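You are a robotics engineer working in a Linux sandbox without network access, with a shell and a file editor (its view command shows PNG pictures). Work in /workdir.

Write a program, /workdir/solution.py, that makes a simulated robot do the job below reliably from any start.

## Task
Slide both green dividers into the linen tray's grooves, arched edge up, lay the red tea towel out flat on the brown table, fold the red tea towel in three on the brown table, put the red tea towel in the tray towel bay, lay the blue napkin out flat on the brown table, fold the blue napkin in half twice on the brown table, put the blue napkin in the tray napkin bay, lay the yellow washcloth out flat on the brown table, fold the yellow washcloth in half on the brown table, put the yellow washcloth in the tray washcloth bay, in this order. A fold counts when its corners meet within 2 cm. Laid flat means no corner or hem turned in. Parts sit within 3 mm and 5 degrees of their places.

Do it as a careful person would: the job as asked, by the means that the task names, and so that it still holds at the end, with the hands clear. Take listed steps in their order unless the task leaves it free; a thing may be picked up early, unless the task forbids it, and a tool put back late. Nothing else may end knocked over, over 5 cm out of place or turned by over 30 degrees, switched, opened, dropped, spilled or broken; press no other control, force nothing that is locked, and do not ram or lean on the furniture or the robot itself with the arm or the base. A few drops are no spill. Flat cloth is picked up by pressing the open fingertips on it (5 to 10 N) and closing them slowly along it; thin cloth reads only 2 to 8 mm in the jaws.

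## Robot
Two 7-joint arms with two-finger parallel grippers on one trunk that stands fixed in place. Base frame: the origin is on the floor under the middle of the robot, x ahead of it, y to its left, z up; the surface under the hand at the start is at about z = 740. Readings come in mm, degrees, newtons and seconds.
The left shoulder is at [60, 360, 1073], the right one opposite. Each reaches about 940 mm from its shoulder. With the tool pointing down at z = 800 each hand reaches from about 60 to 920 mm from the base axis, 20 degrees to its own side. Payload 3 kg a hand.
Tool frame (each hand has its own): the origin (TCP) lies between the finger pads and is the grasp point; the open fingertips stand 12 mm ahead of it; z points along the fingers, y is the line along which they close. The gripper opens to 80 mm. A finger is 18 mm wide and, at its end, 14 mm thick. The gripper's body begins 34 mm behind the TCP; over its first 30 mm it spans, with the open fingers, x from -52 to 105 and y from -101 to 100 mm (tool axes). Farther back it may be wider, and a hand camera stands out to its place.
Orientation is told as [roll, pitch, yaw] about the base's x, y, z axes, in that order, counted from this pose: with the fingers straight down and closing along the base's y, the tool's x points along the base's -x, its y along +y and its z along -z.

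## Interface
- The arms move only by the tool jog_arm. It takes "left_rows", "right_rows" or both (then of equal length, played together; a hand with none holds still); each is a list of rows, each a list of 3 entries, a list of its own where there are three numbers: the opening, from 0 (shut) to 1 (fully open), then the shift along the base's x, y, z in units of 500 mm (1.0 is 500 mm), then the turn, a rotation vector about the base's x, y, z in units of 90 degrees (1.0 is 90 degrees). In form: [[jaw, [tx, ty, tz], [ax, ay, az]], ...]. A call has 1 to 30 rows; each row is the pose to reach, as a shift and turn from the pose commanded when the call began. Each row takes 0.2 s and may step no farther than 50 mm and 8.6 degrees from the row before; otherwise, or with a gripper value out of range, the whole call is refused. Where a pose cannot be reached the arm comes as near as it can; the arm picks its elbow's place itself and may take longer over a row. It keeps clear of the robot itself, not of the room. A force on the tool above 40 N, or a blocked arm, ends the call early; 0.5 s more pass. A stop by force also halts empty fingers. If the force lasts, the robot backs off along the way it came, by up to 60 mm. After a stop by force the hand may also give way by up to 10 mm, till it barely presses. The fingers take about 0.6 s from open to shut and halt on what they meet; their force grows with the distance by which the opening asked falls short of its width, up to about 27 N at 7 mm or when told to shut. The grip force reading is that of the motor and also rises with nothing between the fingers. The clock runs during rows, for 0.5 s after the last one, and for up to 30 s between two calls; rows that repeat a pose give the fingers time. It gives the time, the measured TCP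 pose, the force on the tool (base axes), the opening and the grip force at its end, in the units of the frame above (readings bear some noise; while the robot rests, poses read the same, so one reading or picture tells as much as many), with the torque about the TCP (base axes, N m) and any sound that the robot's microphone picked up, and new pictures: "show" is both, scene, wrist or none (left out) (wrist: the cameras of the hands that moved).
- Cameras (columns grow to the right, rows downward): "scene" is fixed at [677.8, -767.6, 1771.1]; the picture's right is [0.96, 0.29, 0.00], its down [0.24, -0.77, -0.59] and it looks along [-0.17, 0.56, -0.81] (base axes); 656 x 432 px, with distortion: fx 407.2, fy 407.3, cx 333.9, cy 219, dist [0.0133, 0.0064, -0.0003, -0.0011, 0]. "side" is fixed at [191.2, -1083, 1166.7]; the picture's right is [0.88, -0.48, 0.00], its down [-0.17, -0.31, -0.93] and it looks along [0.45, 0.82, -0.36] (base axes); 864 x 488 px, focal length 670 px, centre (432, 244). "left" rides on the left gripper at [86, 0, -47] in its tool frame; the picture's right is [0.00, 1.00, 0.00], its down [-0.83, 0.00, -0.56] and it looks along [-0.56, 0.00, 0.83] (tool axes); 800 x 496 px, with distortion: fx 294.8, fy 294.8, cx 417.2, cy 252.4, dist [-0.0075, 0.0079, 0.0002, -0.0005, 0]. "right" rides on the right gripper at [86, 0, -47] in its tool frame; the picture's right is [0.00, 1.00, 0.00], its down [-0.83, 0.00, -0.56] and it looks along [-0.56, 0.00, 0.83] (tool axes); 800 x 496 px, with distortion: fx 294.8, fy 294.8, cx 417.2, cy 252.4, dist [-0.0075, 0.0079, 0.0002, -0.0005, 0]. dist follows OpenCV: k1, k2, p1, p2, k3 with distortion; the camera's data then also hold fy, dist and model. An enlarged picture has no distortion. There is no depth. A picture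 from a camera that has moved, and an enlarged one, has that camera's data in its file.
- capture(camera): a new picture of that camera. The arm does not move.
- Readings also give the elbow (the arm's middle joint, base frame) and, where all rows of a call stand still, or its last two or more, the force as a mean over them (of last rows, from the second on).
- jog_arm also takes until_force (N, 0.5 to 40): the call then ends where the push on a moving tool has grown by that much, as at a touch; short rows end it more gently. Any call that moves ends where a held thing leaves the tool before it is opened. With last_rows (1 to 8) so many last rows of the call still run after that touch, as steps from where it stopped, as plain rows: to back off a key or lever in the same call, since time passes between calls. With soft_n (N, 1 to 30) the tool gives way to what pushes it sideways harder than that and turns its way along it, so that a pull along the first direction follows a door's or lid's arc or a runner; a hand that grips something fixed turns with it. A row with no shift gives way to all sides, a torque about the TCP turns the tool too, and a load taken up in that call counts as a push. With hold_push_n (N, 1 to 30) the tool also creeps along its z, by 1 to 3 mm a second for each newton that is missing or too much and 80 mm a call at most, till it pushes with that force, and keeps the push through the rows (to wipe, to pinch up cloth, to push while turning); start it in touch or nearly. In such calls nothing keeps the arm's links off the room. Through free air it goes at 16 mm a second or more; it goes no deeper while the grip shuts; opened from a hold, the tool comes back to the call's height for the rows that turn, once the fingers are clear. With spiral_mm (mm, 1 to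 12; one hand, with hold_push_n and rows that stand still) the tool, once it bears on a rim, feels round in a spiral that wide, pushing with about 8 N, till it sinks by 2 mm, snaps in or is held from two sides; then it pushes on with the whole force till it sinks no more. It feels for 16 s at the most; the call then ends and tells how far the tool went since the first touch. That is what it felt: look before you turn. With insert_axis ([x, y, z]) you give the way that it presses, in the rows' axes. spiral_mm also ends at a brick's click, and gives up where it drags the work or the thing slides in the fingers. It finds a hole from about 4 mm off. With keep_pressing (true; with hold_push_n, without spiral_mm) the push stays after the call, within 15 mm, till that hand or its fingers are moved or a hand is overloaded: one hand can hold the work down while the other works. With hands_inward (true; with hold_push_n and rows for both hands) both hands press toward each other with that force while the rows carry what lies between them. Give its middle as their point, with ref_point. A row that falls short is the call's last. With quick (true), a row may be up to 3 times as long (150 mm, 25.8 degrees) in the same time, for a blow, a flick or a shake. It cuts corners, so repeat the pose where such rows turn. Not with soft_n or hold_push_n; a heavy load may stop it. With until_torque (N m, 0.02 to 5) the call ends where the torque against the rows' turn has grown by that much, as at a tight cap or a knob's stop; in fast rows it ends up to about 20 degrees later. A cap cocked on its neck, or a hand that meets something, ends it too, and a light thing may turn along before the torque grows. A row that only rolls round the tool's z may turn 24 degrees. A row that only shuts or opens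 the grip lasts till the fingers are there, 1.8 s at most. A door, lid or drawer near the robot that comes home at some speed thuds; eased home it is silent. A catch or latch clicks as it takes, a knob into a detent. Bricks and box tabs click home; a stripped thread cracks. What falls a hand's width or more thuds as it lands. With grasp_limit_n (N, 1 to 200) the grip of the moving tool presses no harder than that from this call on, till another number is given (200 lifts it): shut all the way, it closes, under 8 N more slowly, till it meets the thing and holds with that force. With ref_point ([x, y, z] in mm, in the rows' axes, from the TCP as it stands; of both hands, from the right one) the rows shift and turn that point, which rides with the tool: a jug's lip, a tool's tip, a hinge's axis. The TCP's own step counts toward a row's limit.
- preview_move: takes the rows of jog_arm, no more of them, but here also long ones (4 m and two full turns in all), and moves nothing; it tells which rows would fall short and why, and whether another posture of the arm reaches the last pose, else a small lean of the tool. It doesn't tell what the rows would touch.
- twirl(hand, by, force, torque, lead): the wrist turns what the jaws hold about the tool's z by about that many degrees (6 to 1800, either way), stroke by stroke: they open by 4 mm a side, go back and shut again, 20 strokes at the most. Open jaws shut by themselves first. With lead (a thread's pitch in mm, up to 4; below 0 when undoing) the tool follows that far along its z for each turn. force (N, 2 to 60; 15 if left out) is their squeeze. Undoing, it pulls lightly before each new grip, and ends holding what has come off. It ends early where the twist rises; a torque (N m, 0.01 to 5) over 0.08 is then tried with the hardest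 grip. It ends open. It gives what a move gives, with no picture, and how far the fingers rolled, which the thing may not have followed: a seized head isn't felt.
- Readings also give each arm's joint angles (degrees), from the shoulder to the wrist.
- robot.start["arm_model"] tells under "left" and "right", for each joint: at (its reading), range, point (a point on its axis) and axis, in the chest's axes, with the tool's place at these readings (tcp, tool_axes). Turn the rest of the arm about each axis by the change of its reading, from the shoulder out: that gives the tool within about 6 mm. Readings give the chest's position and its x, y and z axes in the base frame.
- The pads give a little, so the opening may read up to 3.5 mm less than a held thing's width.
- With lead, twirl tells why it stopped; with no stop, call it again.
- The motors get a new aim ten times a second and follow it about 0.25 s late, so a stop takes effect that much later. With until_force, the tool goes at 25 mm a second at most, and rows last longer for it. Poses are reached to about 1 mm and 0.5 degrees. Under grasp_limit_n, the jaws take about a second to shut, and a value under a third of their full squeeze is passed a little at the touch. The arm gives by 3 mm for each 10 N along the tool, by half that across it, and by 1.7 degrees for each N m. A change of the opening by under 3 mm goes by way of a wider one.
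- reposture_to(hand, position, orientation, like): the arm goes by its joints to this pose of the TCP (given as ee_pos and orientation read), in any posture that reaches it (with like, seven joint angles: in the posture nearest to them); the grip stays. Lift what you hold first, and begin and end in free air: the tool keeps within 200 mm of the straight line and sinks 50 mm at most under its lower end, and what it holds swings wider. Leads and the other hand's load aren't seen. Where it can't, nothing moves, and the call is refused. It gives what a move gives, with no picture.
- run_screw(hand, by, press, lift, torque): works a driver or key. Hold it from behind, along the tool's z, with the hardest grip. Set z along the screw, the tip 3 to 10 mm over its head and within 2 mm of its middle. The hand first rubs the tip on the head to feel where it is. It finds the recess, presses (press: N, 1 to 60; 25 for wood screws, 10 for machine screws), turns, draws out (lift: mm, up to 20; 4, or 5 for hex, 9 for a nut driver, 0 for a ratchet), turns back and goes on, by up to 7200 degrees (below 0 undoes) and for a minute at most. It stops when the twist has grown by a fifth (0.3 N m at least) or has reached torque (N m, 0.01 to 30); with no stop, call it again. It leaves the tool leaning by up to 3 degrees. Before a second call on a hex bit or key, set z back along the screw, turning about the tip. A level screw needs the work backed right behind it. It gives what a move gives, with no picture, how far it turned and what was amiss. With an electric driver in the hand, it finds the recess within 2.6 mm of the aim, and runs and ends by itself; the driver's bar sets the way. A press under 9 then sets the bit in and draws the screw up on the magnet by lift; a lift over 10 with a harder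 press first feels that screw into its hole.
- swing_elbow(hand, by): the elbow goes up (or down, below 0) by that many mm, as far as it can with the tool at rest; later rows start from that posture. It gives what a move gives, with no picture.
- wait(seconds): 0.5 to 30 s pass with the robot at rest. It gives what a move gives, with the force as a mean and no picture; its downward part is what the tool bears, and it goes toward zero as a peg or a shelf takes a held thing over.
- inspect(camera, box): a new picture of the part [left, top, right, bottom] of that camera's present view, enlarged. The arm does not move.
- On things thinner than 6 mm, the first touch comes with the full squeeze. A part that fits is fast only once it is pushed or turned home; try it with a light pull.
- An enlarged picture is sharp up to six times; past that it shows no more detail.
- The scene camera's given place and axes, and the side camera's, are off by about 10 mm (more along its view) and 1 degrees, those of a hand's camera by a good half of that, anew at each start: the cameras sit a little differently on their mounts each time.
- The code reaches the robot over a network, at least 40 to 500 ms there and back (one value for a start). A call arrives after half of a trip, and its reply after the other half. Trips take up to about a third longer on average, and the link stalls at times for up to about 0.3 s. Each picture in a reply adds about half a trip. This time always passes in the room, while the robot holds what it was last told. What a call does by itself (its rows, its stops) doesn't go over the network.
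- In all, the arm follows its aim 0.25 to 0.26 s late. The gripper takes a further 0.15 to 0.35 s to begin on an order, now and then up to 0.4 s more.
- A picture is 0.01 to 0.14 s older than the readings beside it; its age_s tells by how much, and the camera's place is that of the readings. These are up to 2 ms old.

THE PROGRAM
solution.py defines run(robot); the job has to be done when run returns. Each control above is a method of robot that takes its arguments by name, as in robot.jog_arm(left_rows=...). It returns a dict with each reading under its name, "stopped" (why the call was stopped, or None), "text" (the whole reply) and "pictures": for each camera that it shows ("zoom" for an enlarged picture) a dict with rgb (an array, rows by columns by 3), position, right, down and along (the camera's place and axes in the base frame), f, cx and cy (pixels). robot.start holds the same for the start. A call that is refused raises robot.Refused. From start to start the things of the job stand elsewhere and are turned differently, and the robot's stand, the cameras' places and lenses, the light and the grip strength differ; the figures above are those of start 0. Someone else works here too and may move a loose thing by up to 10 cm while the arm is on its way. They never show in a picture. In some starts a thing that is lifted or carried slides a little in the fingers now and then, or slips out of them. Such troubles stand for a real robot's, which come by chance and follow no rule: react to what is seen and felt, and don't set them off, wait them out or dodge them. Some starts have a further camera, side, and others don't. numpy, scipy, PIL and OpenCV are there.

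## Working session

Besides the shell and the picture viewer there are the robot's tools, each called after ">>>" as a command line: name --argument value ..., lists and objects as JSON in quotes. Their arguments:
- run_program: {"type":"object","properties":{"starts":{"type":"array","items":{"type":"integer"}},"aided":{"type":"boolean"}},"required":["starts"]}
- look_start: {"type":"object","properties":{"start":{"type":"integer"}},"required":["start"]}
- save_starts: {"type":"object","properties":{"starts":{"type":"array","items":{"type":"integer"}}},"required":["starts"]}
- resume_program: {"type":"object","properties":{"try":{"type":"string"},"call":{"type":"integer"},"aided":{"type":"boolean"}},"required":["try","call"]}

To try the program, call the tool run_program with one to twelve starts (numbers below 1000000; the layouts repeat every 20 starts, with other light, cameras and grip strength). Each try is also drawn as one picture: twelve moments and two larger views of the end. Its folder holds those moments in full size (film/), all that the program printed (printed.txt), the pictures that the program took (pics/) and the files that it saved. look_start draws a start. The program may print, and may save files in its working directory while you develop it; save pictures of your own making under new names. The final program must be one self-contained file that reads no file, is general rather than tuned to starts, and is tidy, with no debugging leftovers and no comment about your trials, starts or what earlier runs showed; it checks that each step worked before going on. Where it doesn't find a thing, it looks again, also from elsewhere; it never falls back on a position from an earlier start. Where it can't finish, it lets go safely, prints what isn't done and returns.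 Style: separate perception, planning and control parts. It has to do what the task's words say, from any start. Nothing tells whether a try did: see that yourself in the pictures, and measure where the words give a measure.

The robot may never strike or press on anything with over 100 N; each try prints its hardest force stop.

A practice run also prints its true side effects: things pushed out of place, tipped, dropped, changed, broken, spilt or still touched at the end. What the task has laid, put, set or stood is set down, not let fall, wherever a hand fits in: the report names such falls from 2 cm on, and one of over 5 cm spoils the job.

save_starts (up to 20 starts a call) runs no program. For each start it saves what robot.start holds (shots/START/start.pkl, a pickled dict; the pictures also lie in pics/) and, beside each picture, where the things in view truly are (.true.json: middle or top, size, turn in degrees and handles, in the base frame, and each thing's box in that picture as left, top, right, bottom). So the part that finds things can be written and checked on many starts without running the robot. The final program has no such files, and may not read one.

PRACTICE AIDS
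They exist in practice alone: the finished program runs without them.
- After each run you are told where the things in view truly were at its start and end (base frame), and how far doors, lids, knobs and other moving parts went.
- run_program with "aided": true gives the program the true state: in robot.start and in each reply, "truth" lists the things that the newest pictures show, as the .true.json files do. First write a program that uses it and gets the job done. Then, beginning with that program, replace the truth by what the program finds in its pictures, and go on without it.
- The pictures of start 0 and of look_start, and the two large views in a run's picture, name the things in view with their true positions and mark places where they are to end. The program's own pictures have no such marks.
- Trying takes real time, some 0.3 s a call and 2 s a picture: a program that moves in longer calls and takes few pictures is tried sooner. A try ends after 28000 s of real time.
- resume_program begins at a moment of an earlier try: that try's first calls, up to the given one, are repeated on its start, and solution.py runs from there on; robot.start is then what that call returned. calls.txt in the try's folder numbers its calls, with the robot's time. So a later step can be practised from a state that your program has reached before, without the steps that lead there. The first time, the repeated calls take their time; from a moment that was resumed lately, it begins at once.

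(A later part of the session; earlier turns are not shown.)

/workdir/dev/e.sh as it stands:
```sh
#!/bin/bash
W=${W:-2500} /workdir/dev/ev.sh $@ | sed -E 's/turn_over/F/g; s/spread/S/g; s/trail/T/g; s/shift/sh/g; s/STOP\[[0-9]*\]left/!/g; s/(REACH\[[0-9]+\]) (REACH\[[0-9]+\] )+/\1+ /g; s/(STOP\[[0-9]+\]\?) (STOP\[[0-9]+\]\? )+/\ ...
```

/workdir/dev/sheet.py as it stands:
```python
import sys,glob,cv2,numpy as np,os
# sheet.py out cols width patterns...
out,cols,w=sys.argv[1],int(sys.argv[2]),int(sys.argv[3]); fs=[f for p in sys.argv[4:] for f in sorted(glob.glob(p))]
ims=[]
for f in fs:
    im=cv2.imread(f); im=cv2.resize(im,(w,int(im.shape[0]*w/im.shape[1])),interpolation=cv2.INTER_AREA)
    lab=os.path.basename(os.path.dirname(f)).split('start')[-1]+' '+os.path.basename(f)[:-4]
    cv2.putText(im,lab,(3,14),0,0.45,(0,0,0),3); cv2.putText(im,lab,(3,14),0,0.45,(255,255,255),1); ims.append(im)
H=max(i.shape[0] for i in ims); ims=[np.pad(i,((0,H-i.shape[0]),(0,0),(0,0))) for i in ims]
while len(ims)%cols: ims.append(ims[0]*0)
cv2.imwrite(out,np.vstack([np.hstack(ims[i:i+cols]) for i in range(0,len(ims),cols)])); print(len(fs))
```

```bash
cd /workdir && cat dev/ev.sh; dev/e.sh 010 0 1 2 3 4 5 6 7 8 9 10 11 | cut -c1-900; ls runs/010_start6 | head -100 | tr '\n' ' '
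```

```text
#!/bin/bash
# ev.sh run starts... : compact cloth events
r=$1; shift
for s in $@; do echo "== $s"; sed -n '/^scene/,$p' runs/${r}_start$s/log.txt | python3 -c "
import sys,re
out=[];reach=0
for l in sys.stdin:
    l=l.strip()
    if l.startswith('LOOK'):
        m=re.match(r'LOOK (\w)\w+ area (\S+) sides (\[.*?\]) true (\[.*?\]) hems \[([\d.]*)',l); a=float(m[2])
        out.append(f'{m[1]}{a:.2f}'+(''))
    elif l.startswith('PINCH'): out.append(l[6:].replace('True ','').replace(' ','').replace('False','X'))
    elif 'out of reach' in l: out.append('REACH'+l.split()[0])
    elif 'STOP' in l and 'changed by' not in l: out.append('STOP'+l.split()[0]+('force' if 'limit' in l else 'left' if 'left the' in l else '?'))
    elif l.startswith('NOTE') : out.append('{'+l[5:]+'}')
    elif 'Unfinished:' in l or 'Error' in l: out.append(l[-70:])
    m=re.search(r' t=([\d.]+)',l)
    if m: t=m[1]
print(' '.join(out)[-${W:-900}:],'t='+t)"; done
== 0
b0.39 sh[6.5] r0.18 T[6.4] y0.42 sh[11.1] r0.38 S[11.0,2.2] r0.42 S[2.6,2.1] r0.35 S[1.8,2.1] r0.88 ! S[2.7,2.7] r0.89 ! S[1.8,1.9] r0.90 S[7.4,2.4] ! r0.83 T[2.0] r0.38 S[1.9,2.7] r0.49 T[1.8] REACH[168] r0.14 TX[0.0] r0.14 T[3.3] r0.20 T[2.5] r0.42 SX[2.9,0.1] r0.43 STOP[208]?+ S[18.4,18.2] r0.45 S[2.1,2.3] r0.87 S[2.6,2.6] Unfinished: enough r0.87 sh[2.2] b0.24 T[4.8] b0.44 T[1.6] b0.55 ! S[1.8,2.9] b0.40 ! T[2.0] b0.52 ! S[1.4,1.8] b0.61 S[1.7,1.9] b1.01 S[2.1,1.6] REACH[308] b0.65 ! S[1.6,1.8] REACH[320] b0.71 S[2.0,2.1] b0.68 STOP[336]?+ TX[1.8,2.2] b0.68 ! S[1.8,2.0] b0.67 S[1.8,5.0] ! b0.68 S[2.2,10.3] b0.66 T[1.7] STOP[377]? b0.31 T[1.8] b0.54 S[2.2,2.2] Unfinished: enough b0.60 sh[1.7] y0.27 T[5.8] y0.52 S[5.8,4.4] y0.49 ! S[2.4,3.0] y0.80 REACH[441] ! S[5.2,2.7] REACH[447]+ y0.59 REACH[455]+ S[3.0,3.1] REACH[462]+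 y0.55 S[2.9,4.8] y1.06 ! FX[0.2,3.1] y0.97 {262 256 257 248} ! 
== 1
r0.18 sh[3.0] b0.38 T[2.1] y0.41 sh[11.4] b0.49 S[2.0,2.0] b0.41 T[1.9] b0.44 ! S[2.1,1.8] b0.58 S[1.9,1.5] b0.97 S[1.8,2.0] REACH[121]+ Unfinished: the blue napkin was not found REACH[153]+ <run_path>.Unfinished: the blue napkin was not found <run_path>.Unfinished: the blue napkin was not found t=378.0
== 2
r0.18 sh[2.2] b0.38 sh[3.5] y0.40 T[2.5] y0.77 S[5.2,2.4] y1.02 ! F[2.3,3.3] y0.52 {273 128 267 122} ! lay_in[2.4] r0.23 ! T[2.4] r0.32 ! S[2.5,1.9] STOP[137]?+ r0.27 T[1.6] r0.52 ! ! S[2.0,2.8] r0.58 S[1.7,1.9] r0.87 REACH[174] S[2.0,2.2] REACH[179] r0.48 S[2.8,2.2] r0.58 S[1.9,2.2] REACH[198]+ r0.34 T[2.5] r0.39 S[1.9,1.7] r0.50 S[3.0,2.4] r0.52 ! T[2.6] r0.52 S[2.9,2.2] REACH[250]+ r0.35 T[1.9] r0.56 SX[0.5,1.5] r0.55 SX[0.0,2.1] Unfinished: enough r0.55 sh[2.0] b0.27 T[1.7] b0.44 S[3.3,1.9] b0.67 S[1.6,1.8] b0.97 F[1.6,2.2] b0.50 {288 138 289 143} F[2.0] b0.23 {132 134 130 152} lay_inX[0.1] b0.23 lay_inX[0.2] b0.23 t=1029.3
== 3
b0.38 sh[4.1] r0.18 T[3.3] y0.41 sh[11.5] r0.37 S[2.7,1.7] r0.46 S[2.7,2.1] r0.89 S[1.8,2.9] r0.90 S[2.4,2.8] r0.89 S[1.9,2.2] STOP[125]? r0.57 T[1.9] r0.27 S[2.8,8.4] r0.62 T[1.7] r0.51 S[1.9,2.4] r0.55 S[1.0,1.8] r0.89 S[2.0,2.5] REACH[183]+ r0.54 SX[1.8,0.0] r0.55 S[2.4,3.0] r0.86 F[2.7,1.7] r0.59 {240 265 260 272} F[2.5,2.5] r0.24 {263 99 257 103} lay_in[3.5] b0.24 T[2.1] b0.43 S[1.7,3.4] b0.58 S[1.7,1.8] b0.97 FX[1.7,0.0] b0.97 {291 280 284 275} FX[1.8,0.2] b0.96 {291 278 280 270} REACH[288]+ F[1.9,1.8] REACH[297]+ b0.48 {130 284 142 295} lay_in[1.8] y0.34 STOP[322]? TX[1.8] y0.34 STOP[328]? TX[1.8] y0.35 T[3.8] y0.51 S[2.4,3.5] y0.54 S[3.3,4.6] y1.03 F[2.6,2.7] y0.53 {268 130 266 128} ! lay_in[2.6] REACH[378] y0.14 STOP[393]force lay_inX[2.6] y0.16 t=1245.8
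== 4
r0.18 sh[6.6] b0.39 T[1.3] y0.41 sh[11.5] b0.42 S[1.9,2.2] b0.66 S[2.2,1.5] b0.99 F[2.0,2.0] b0.48 {290 143 304 127} F[2.3] b0.31 {195 143 144 148} lay_in[6.3] y0.29 TX[0.0] y0.30 T[2.8] ! y0.34 T[4.7] y0.39 T[4.5] y0.59 ! ! S[3.4,2.4] y0.63 S[5.2,3.0] y1.03 F[4.2,4.0] y0.53 {272 129 262 127} lay_in[7.0] r0.17 STOP[227]force T[1.9] r0.46 SX[2.5,0.1] r0.47 S[2.1,2.6] r0.79 SX[0.0,2.0] r0.76 S[3.2,3.0] r0.83 S[3.3,6.3] REACH[275]+ r0.84 S[1.9,2.2] r0.83 S[9.1,2.8] r0.79 ! S[2.0,1.7] REACH[307]+ r0.59 T[2.0] r0.34 S[6.5,2.2] r0.54 S[2.1,1.9] r0.87 S[2.5,2.4] REACH[351] r0.57 S[2.0,2.0] r0.49 T[1.9] r0.29 T[2.7] Unfinished: enough t=1226.0
== 5
r0.18 sh[3.4] b0.38 sh[3.2] y0.41 T[1.6] y0.42 T[1.2] y0.44 TX[0.1] y0.47 T[4.4] y0.60 S[4.9,3.0] y1.03 F[4.5,4.5] y0.52 {246 138 255 144} lay_in[4.3] REACH[134] y0.11 STOP[144]force lay_inX[0.0] y0.12 REACH[150]+ r0.20 T[3.2] r0.32 STOP[166]?+ SX[3.0] r0.32 SX[8.4,0.1] r0.32 STOP[181]? S[7.4,1.9] r0.54 T[2.0] r0.32 S[3.2,4.7] r0.66 S[1.8,4.4] ! r0.67 S[2.7,2.7] r0.76 S[3.5,10.3] r0.88 S[2.3,2.2] REACH[244]+ r0.59 STOP[254]?+ SX[2.3,2.2] r0.59 STOP[262]?+ SX[2.3,2.2] r0.59 T[1.8] r0.38 S[2.1,2.2] ! r0.37 S[2.0,3.4] r0.53 S[3.6,2.0] Unfinished: enough r0.87 sh[1.9] b0.22 T[3.2] b0.53 S[2.7,2.5] b0.61 S[1.8,1.9] b0.98 F[2.0,1.9] b0.46 {283 143 289 127} F[2.0] b0.33 {208 142 155 156} lay_in[2.0] t=1116.1
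== 6
b0.39 sh[3.0] r0.18 T[2.1] y0.42 ! sh[12.6] r0.36 S[2.7,2.6] r0.50 S[2.6,2.2] r0.91 S[2.5,2.5] r0.90 S[2.4,7.7] r0.90 S[2.8,3.1] r0.87 F[2.3,2.1] r0.55 {244 256 265 243} F[4.9,2.6] r0.28 {267 126 268 120} ! lay_in[3.2] b0.21 T[2.7] b0.38 T[2.4] b0.41 T[1.7] b0.44 S[1.9,1.9] b0.46 T[2.4] b0.33 S[1.9,2.3] b0.41 T[1.7] b0.38 T[1.7] b0.39 S[1.0,1.3] b0.43 T[2.1] b0.36 S[1.9,2.1] b0.42 T[1.9] REACH[275] b0.20 T[2.3] b0.29 T[10.4] b0.48 S[1.8,1.7] b0.36 ! S[1.7,1.9] STOP[313]? Unfinished: enough b0.40 sh[2.8] y0.31 T[4.9] y0.51 S[6.2,4.7] y0.58 S[3.0,4.6] y1.03 F[4.1,4.5] y0.54 {261 134 256 133} lay_in[4.0] REACH[372] y0.17 lay_in[19.5] REACH[392] t=1211.9
== 7
r0.18 sh[3.2] b0.38 T[2.1] y0.41 ! sh[13.9] b0.53 ! S[2.1,2.3] b0.58 S[4.2,2.3] b0.85 S[1.8,1.7] b0.98 F[2.0,1.8] b0.51 {283 140 297 141} ! F[2.7] b0.26 {129 145 149 154} ! lay_in[2.6] y0.29 T[7.6] y0.47 SX[4.4,0.0] y0.49 SX[3.9,0.1] y0.49 S[5.4,3.2] y0.54 S[2.6,4.1] y1.02 F[4.2,4.3] y0.53 {258 134 249 133} lay_in[8.2] REACH[209] y0.16 lay_in[19.7] REACH[229] r0.20 T[1.9] r0.34 S[2.1,2.7] r0.54 S[2.7,2.5] r0.88 S[1.3,2.2] REACH[265]+ r0.51 ! S[2.9,3.2] REACH[284]+ r0.51 S[4.2,3.3] r0.56 T[2.2] STOP[304]?+ r0.46 T[1.9] r0.43 S[2.1,2.1] r0.49 T[2.5] r0.47 S[2.4,2.5] r0.49 ! S[3.1,4.0] r0.52 ! S[3.0,3.0] r0.54 S[3.5,2.6] r0.53 T[2.4] r0.42 T[2.2] Unfinished: enough t=1264.0
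== 8
r0.18 sh[3.2] b0.38 sh[2.3] y0.41 T[4.9] y0.44 S[4.8,3.3] y0.56 S[4.1,3.7] y1.04 F[4.2,4.1] y0.54 {272 128 275 130} STOP[109]?+ lay_in[8.1] REACH[120] Unfinished: the yellow washcloth was not found <run_path>.Unfinished: the yellow washcloth was not found <run_path>.Unfinished: the yellow washcloth was not found t=376.5
== 9
b0.38 sh[7.7] r0.18 T[0.8] y0.41 sh[11.3] r0.10 T[2.0] r0.22 T[2.6] r0.29 S[1.8,7.1] r0.48 SX[1.5,0.0] r0.47 S[1.7,2.3] r0.78 SX[3.3,0.0] r0.75 T[3.2] r0.39 S[3.6,2.3] r0.47 T[1.6] r0.47 S[3.0,2.5] r0.49 S[3.9,2.8] r0.49 S[4.9,2.8] r0.49 S[3.0,2.3] r0.51 S[5.0,2.5] r0.49 T[1.7] r0.37 T[1.6] Unfinished: enough r0.39 sh[2.1] b0.24 T[1.6] b0.41 T[2.4] b0.47 T[1.8] b0.46 S[2.0,1.0] b0.47 T[2.0] b0.41 T[2.2] b0.44 S[1.6,2.8] b0.33 T[1.9] b0.46 S[1.8,1.6] b0.47 T[1.4] b0.33 S[1.5,3.0] b0.43 T[1.6] b0.50 S[1.8,2.1] REACH[386] b0.57 S[2.0,7.7] b0.48 S[4.2,2.3] b0.87 S[1.5,2.7] REACH[415] Unfinished: enough REACH[419] b0.56 sh[1.6] y0.34 STOP[431]?+ TX[1.6] y0.34 T[5.2] y0.56 S[3.3,5.7] y0.56 S[3.7,4.9] y1.03 F[6.5,2.4] y0.53 {257 137 256 136} lay_in[4.9] REACH[484] y0.18 lay_in[19.5] REACH[508] t=1440.2
== 10
r0.18 sh[3.2] b0.39 T[1.8] y0.41 sh[13.7] b0.52 S[1.5,2.1] b0.96 F[3.7,2.6] b0.50 {279 142 300 138} F[2.8] b0.33 {202 140 147 169} lay_in[1.9] y0.28 T[4.8] y0.46 SX[0.0,3.4] y0.47 S[8.4,4.1] y0.54 S[2.9,4.0] y1.03 FX[0.0,5.0] y1.00 {258 260 256 260} F[3.9,4.0] y0.52 {260 132 255 133} lay_in[4.4] REACH[182] y0.15 lay_inX[0.1] y0.19 REACH[197]+ r0.20 T[1.6] r0.40 S[3.4,2.0] r0.41 S[3.3,3.2] ! r0.44 S[4.4,3.3] r0.67 S[3.1,2.8] REACH[245]+ r0.47 T[3.8] r0.42 S[2.0,3.0] r0.67 T[7.8] r0.65 S[2.4,2.2] r0.89 F[2.9,2.7] r0.57 {255 268 263 252} F[2.6,2.4] r0.25 {266 117 257 101} lay_in[4.4] t=846.1
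== 11
r0.18 sh[2.3] b0.38 sh[6.8] y0.41 TX[0.0] y0.43 TX[0.3] y0.45 T[4.3] y0.54 S[3.8,4.9] y0.97 S[3.1,2.3] REACH[124]+ Unfinished: the yellow washcloth was not found REACH[156]+ <run_path>.Unfinished: the yellow washcloth was not found <run_path>.Unfinished: the yellow washcloth was not found t=330.9
b166r.jpg b393y.jpg bay_red.pkl bay_yellow.pkl calls.txt f135_pinch_l.jpg f135_pinch_r.jpg f143_pinch_l.jpg f143_pinch_r.jpg f152_pinch_r.jpg f359_pinch_l.jpg f359_pinch_r.jpg f367_pinch_r.jpg f380_pinch_r.jpg film film.png log.txt o056b.jpg o064r.jpg o073y.jpg o082r.jpg o092r.jpg o102r.jpg o112r.jpg o122r.jpg o132r.jpg o140r.jpg o148r.jpg o168b.jpg o177b.jpg o186b.jpg o195b.jpg o205b.jpg o214b.jpg o224b.jpg o233b.jpg o242b.jpg o252b.jpg o261b.jpg o271b.jpg o280b.jpg o289b.jpg o298b.jpg o308b.jpg o318b.jpg o326y.jpg o336y.jpg o346y.jpg o356y.jpg o364y.jpg o377y.jpg p056.pkl p064.pkl p073.pkl p082.pkl p092.pkl p102.pkl p112.pkl p122.pkl p132.pkl p140.pkl p148.pkl p168.pkl p177.pkl p186.pkl p195.pkl p205.pkl p214.pkl p224.pkl p233.pkl p242.pkl p252.pkl p261.pkl p271.pkl p280.pkl p289.pkl p298.pkl p308.pkl p318.pkl p326.pkl p336.pkl p346.pkl p356.pkl p364.pkl p377.pkl pics printed.txt s154_hang_scene.jpg s155_hang_side.jpg s158_in_scene.jpg s159_in_side.jpg s161_laid_scene.jpg s162_laid_side.jpg s369_hang_scene.jpg s370_hang_side.jpg s382_hang_scene.jpg s383_hang_side.jpg s385_in_scene.jpg s386_in_side.jpg s388_laid_scene.jpg 
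```

View /workdir/start0/pics/000_scene.png

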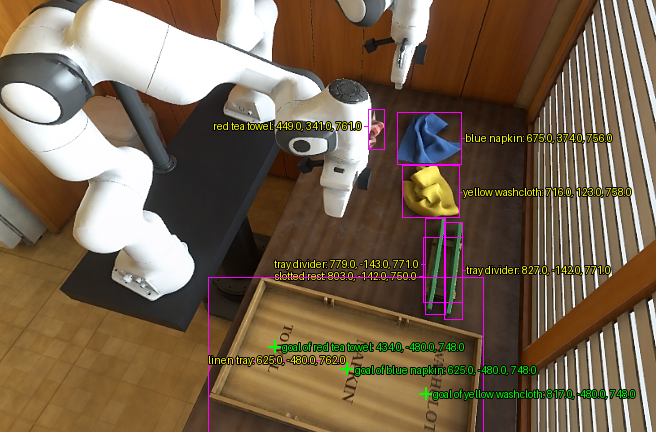

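```bash
cd /workdir && python3 dev/sheet.py v/a.png 6 320 runs/010_start6/o*.jpg && python3 dev/sheet.py v/b.png 6 320 runs/010_start9/o*.jpg
```

```text
34
44
```

View /workdir/v/a.png

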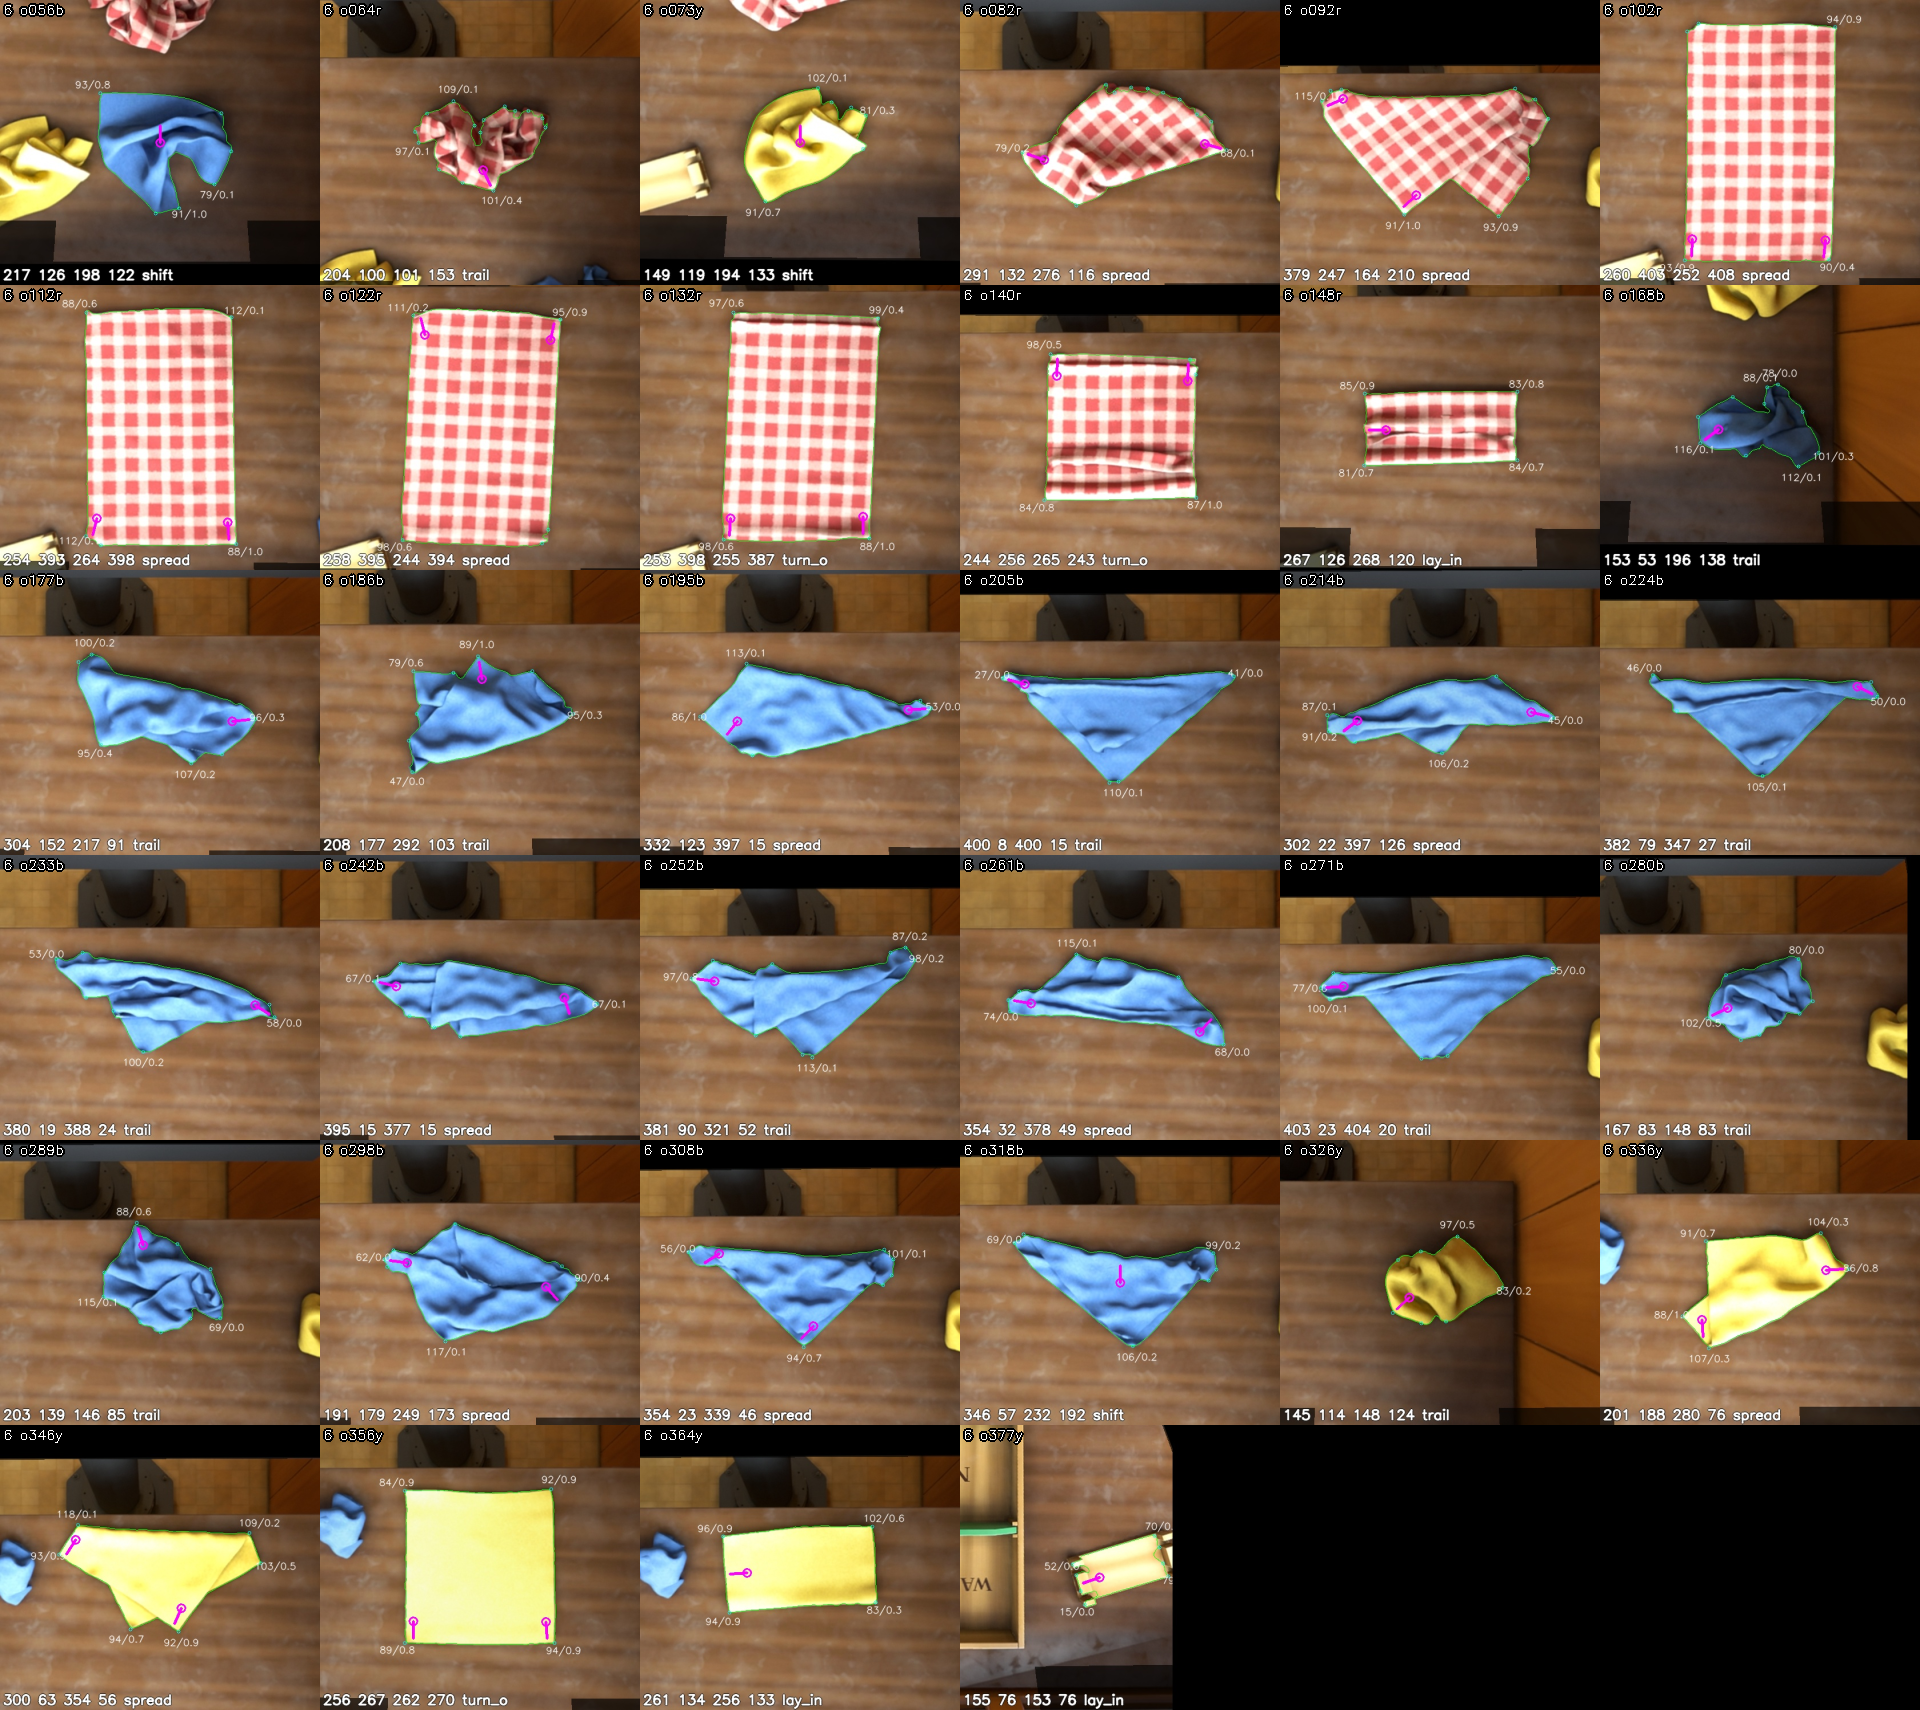

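View /workdir/v/b.png

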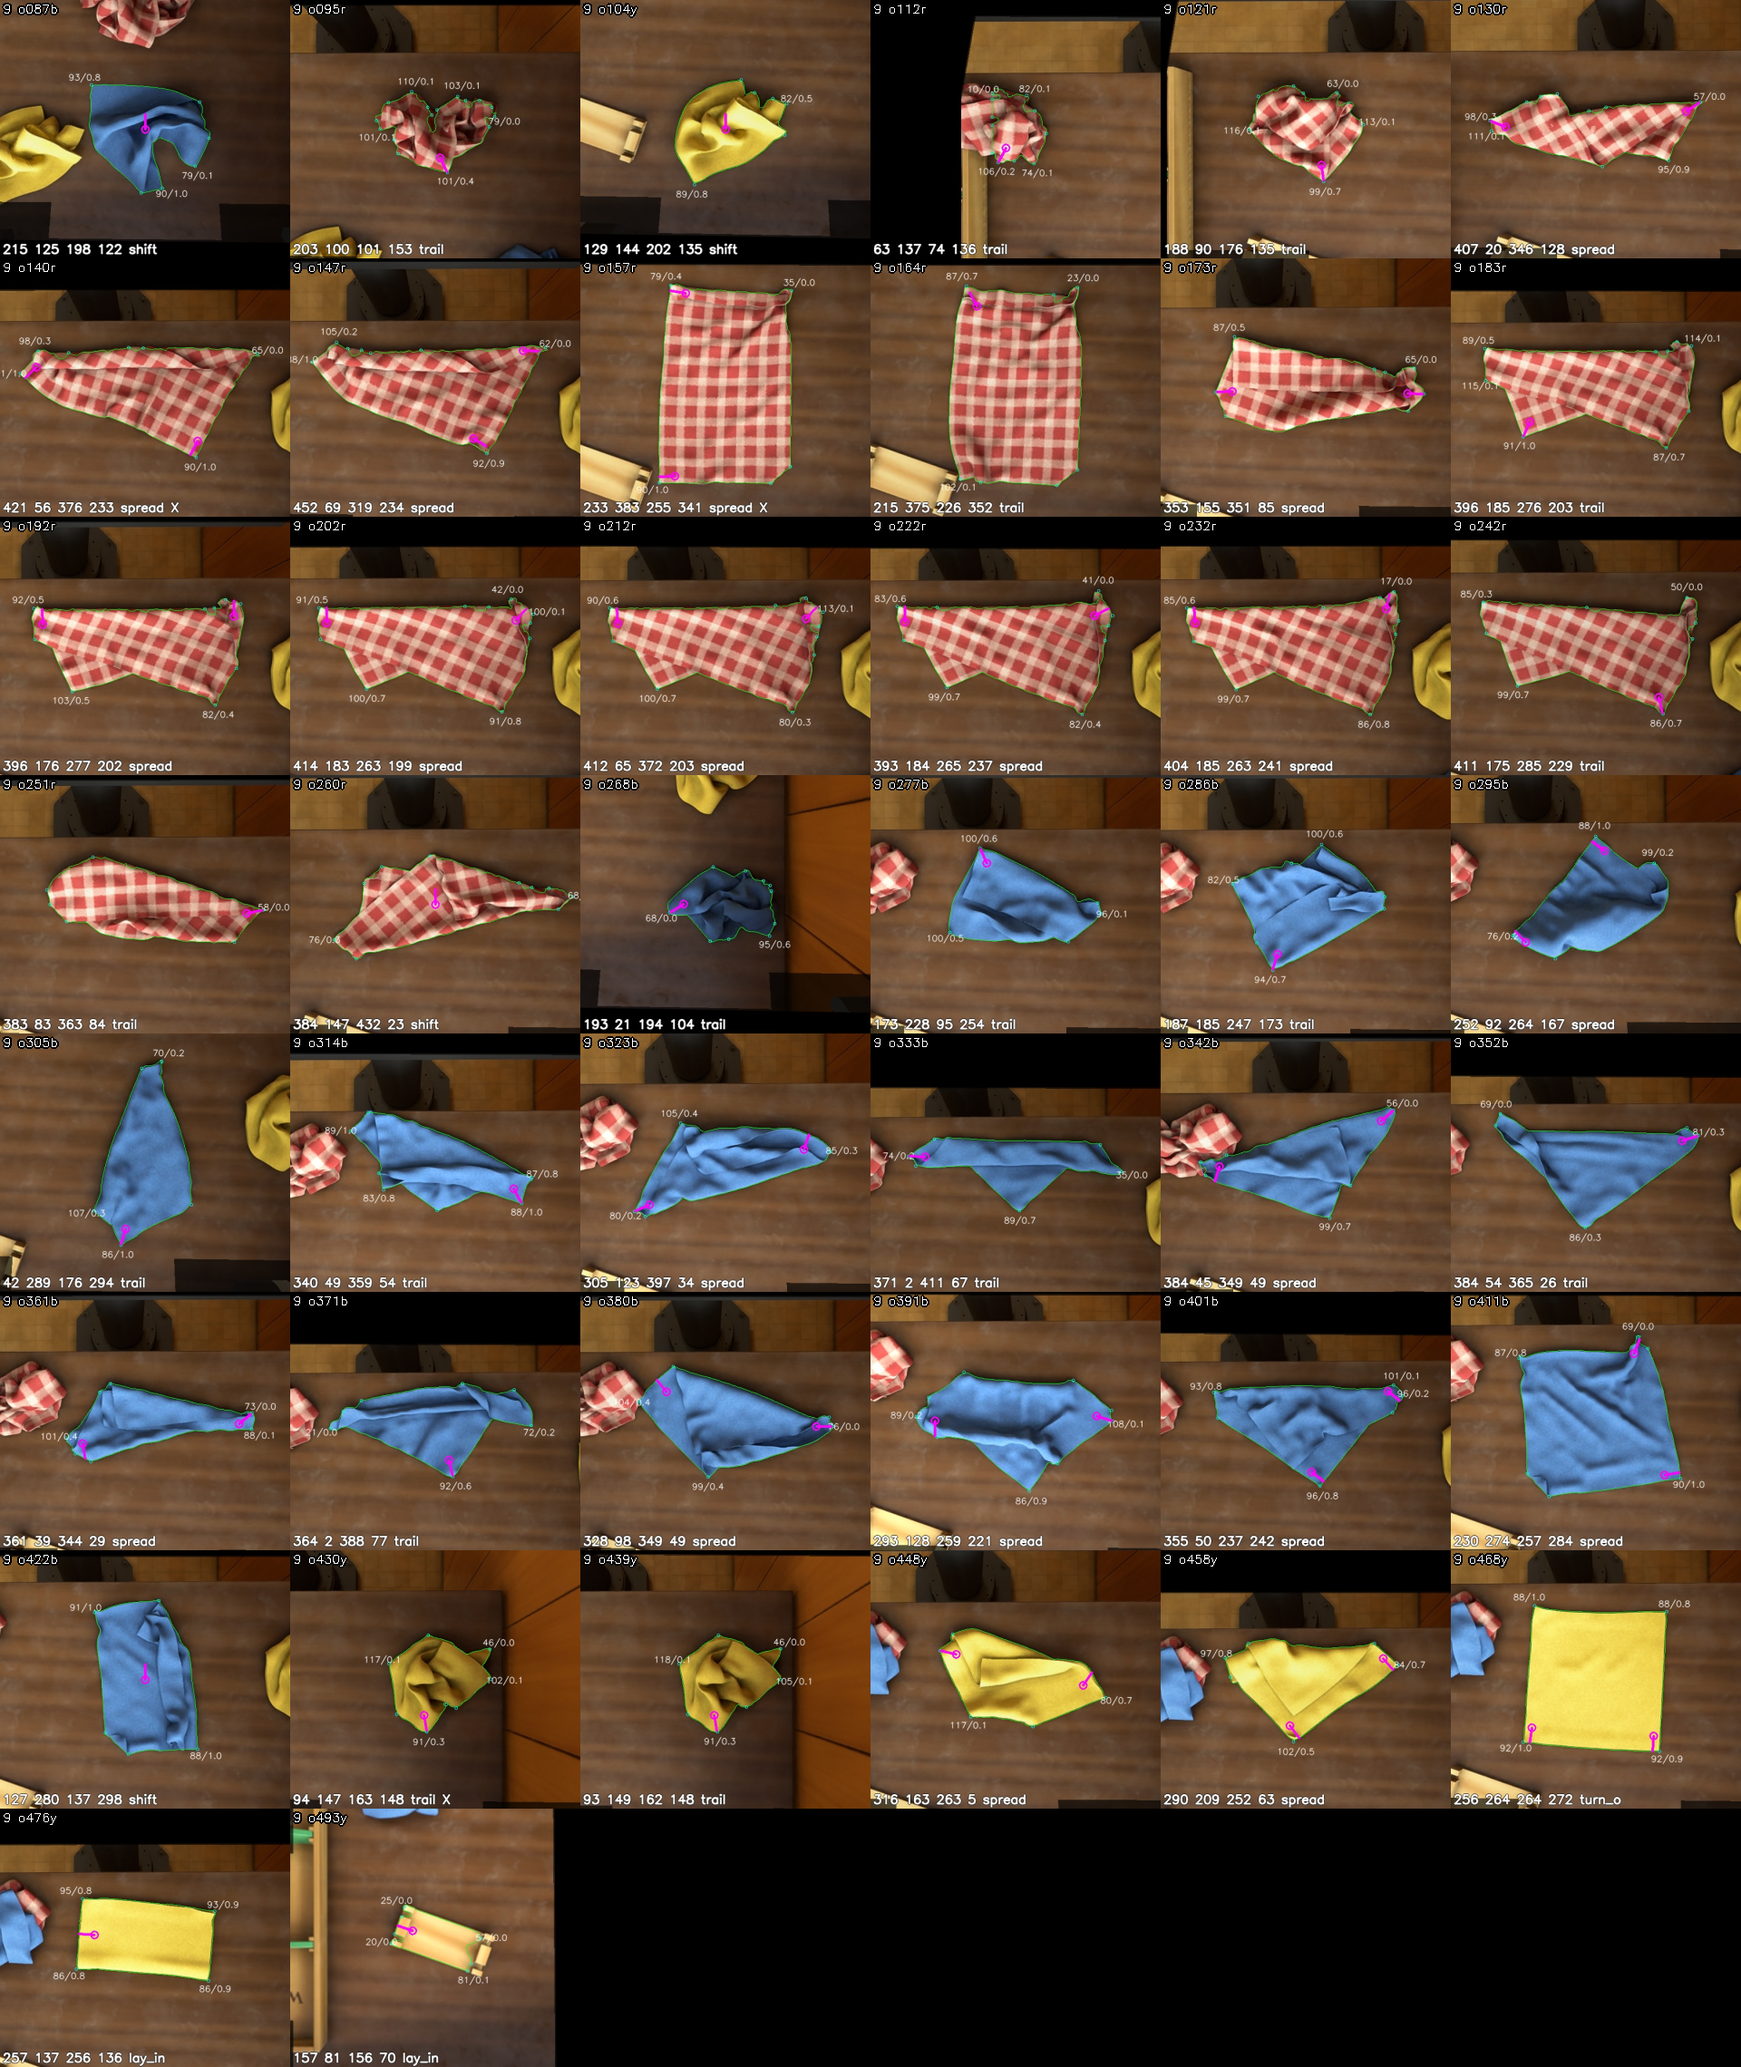

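```bash
cd /workdir && python3 dev/sheet.py v/a.png 5 400 runs/010_start6/f1*.jpg runs/010_start10/f*.jpg runs/010_start7/f1[0-4]*.jpg; python3 dev/sheet.py v/b.png 3 560 runs/010_start6/o132r.jpg runs/010_start6/o140r.jpg runs/010_start6/o148r.jpg $(ls runs/010_start10/o*b.jpg | tail -3) $(ls runs/010_start10/o*r.jpg | tail -3)
```

```text
24
9
```

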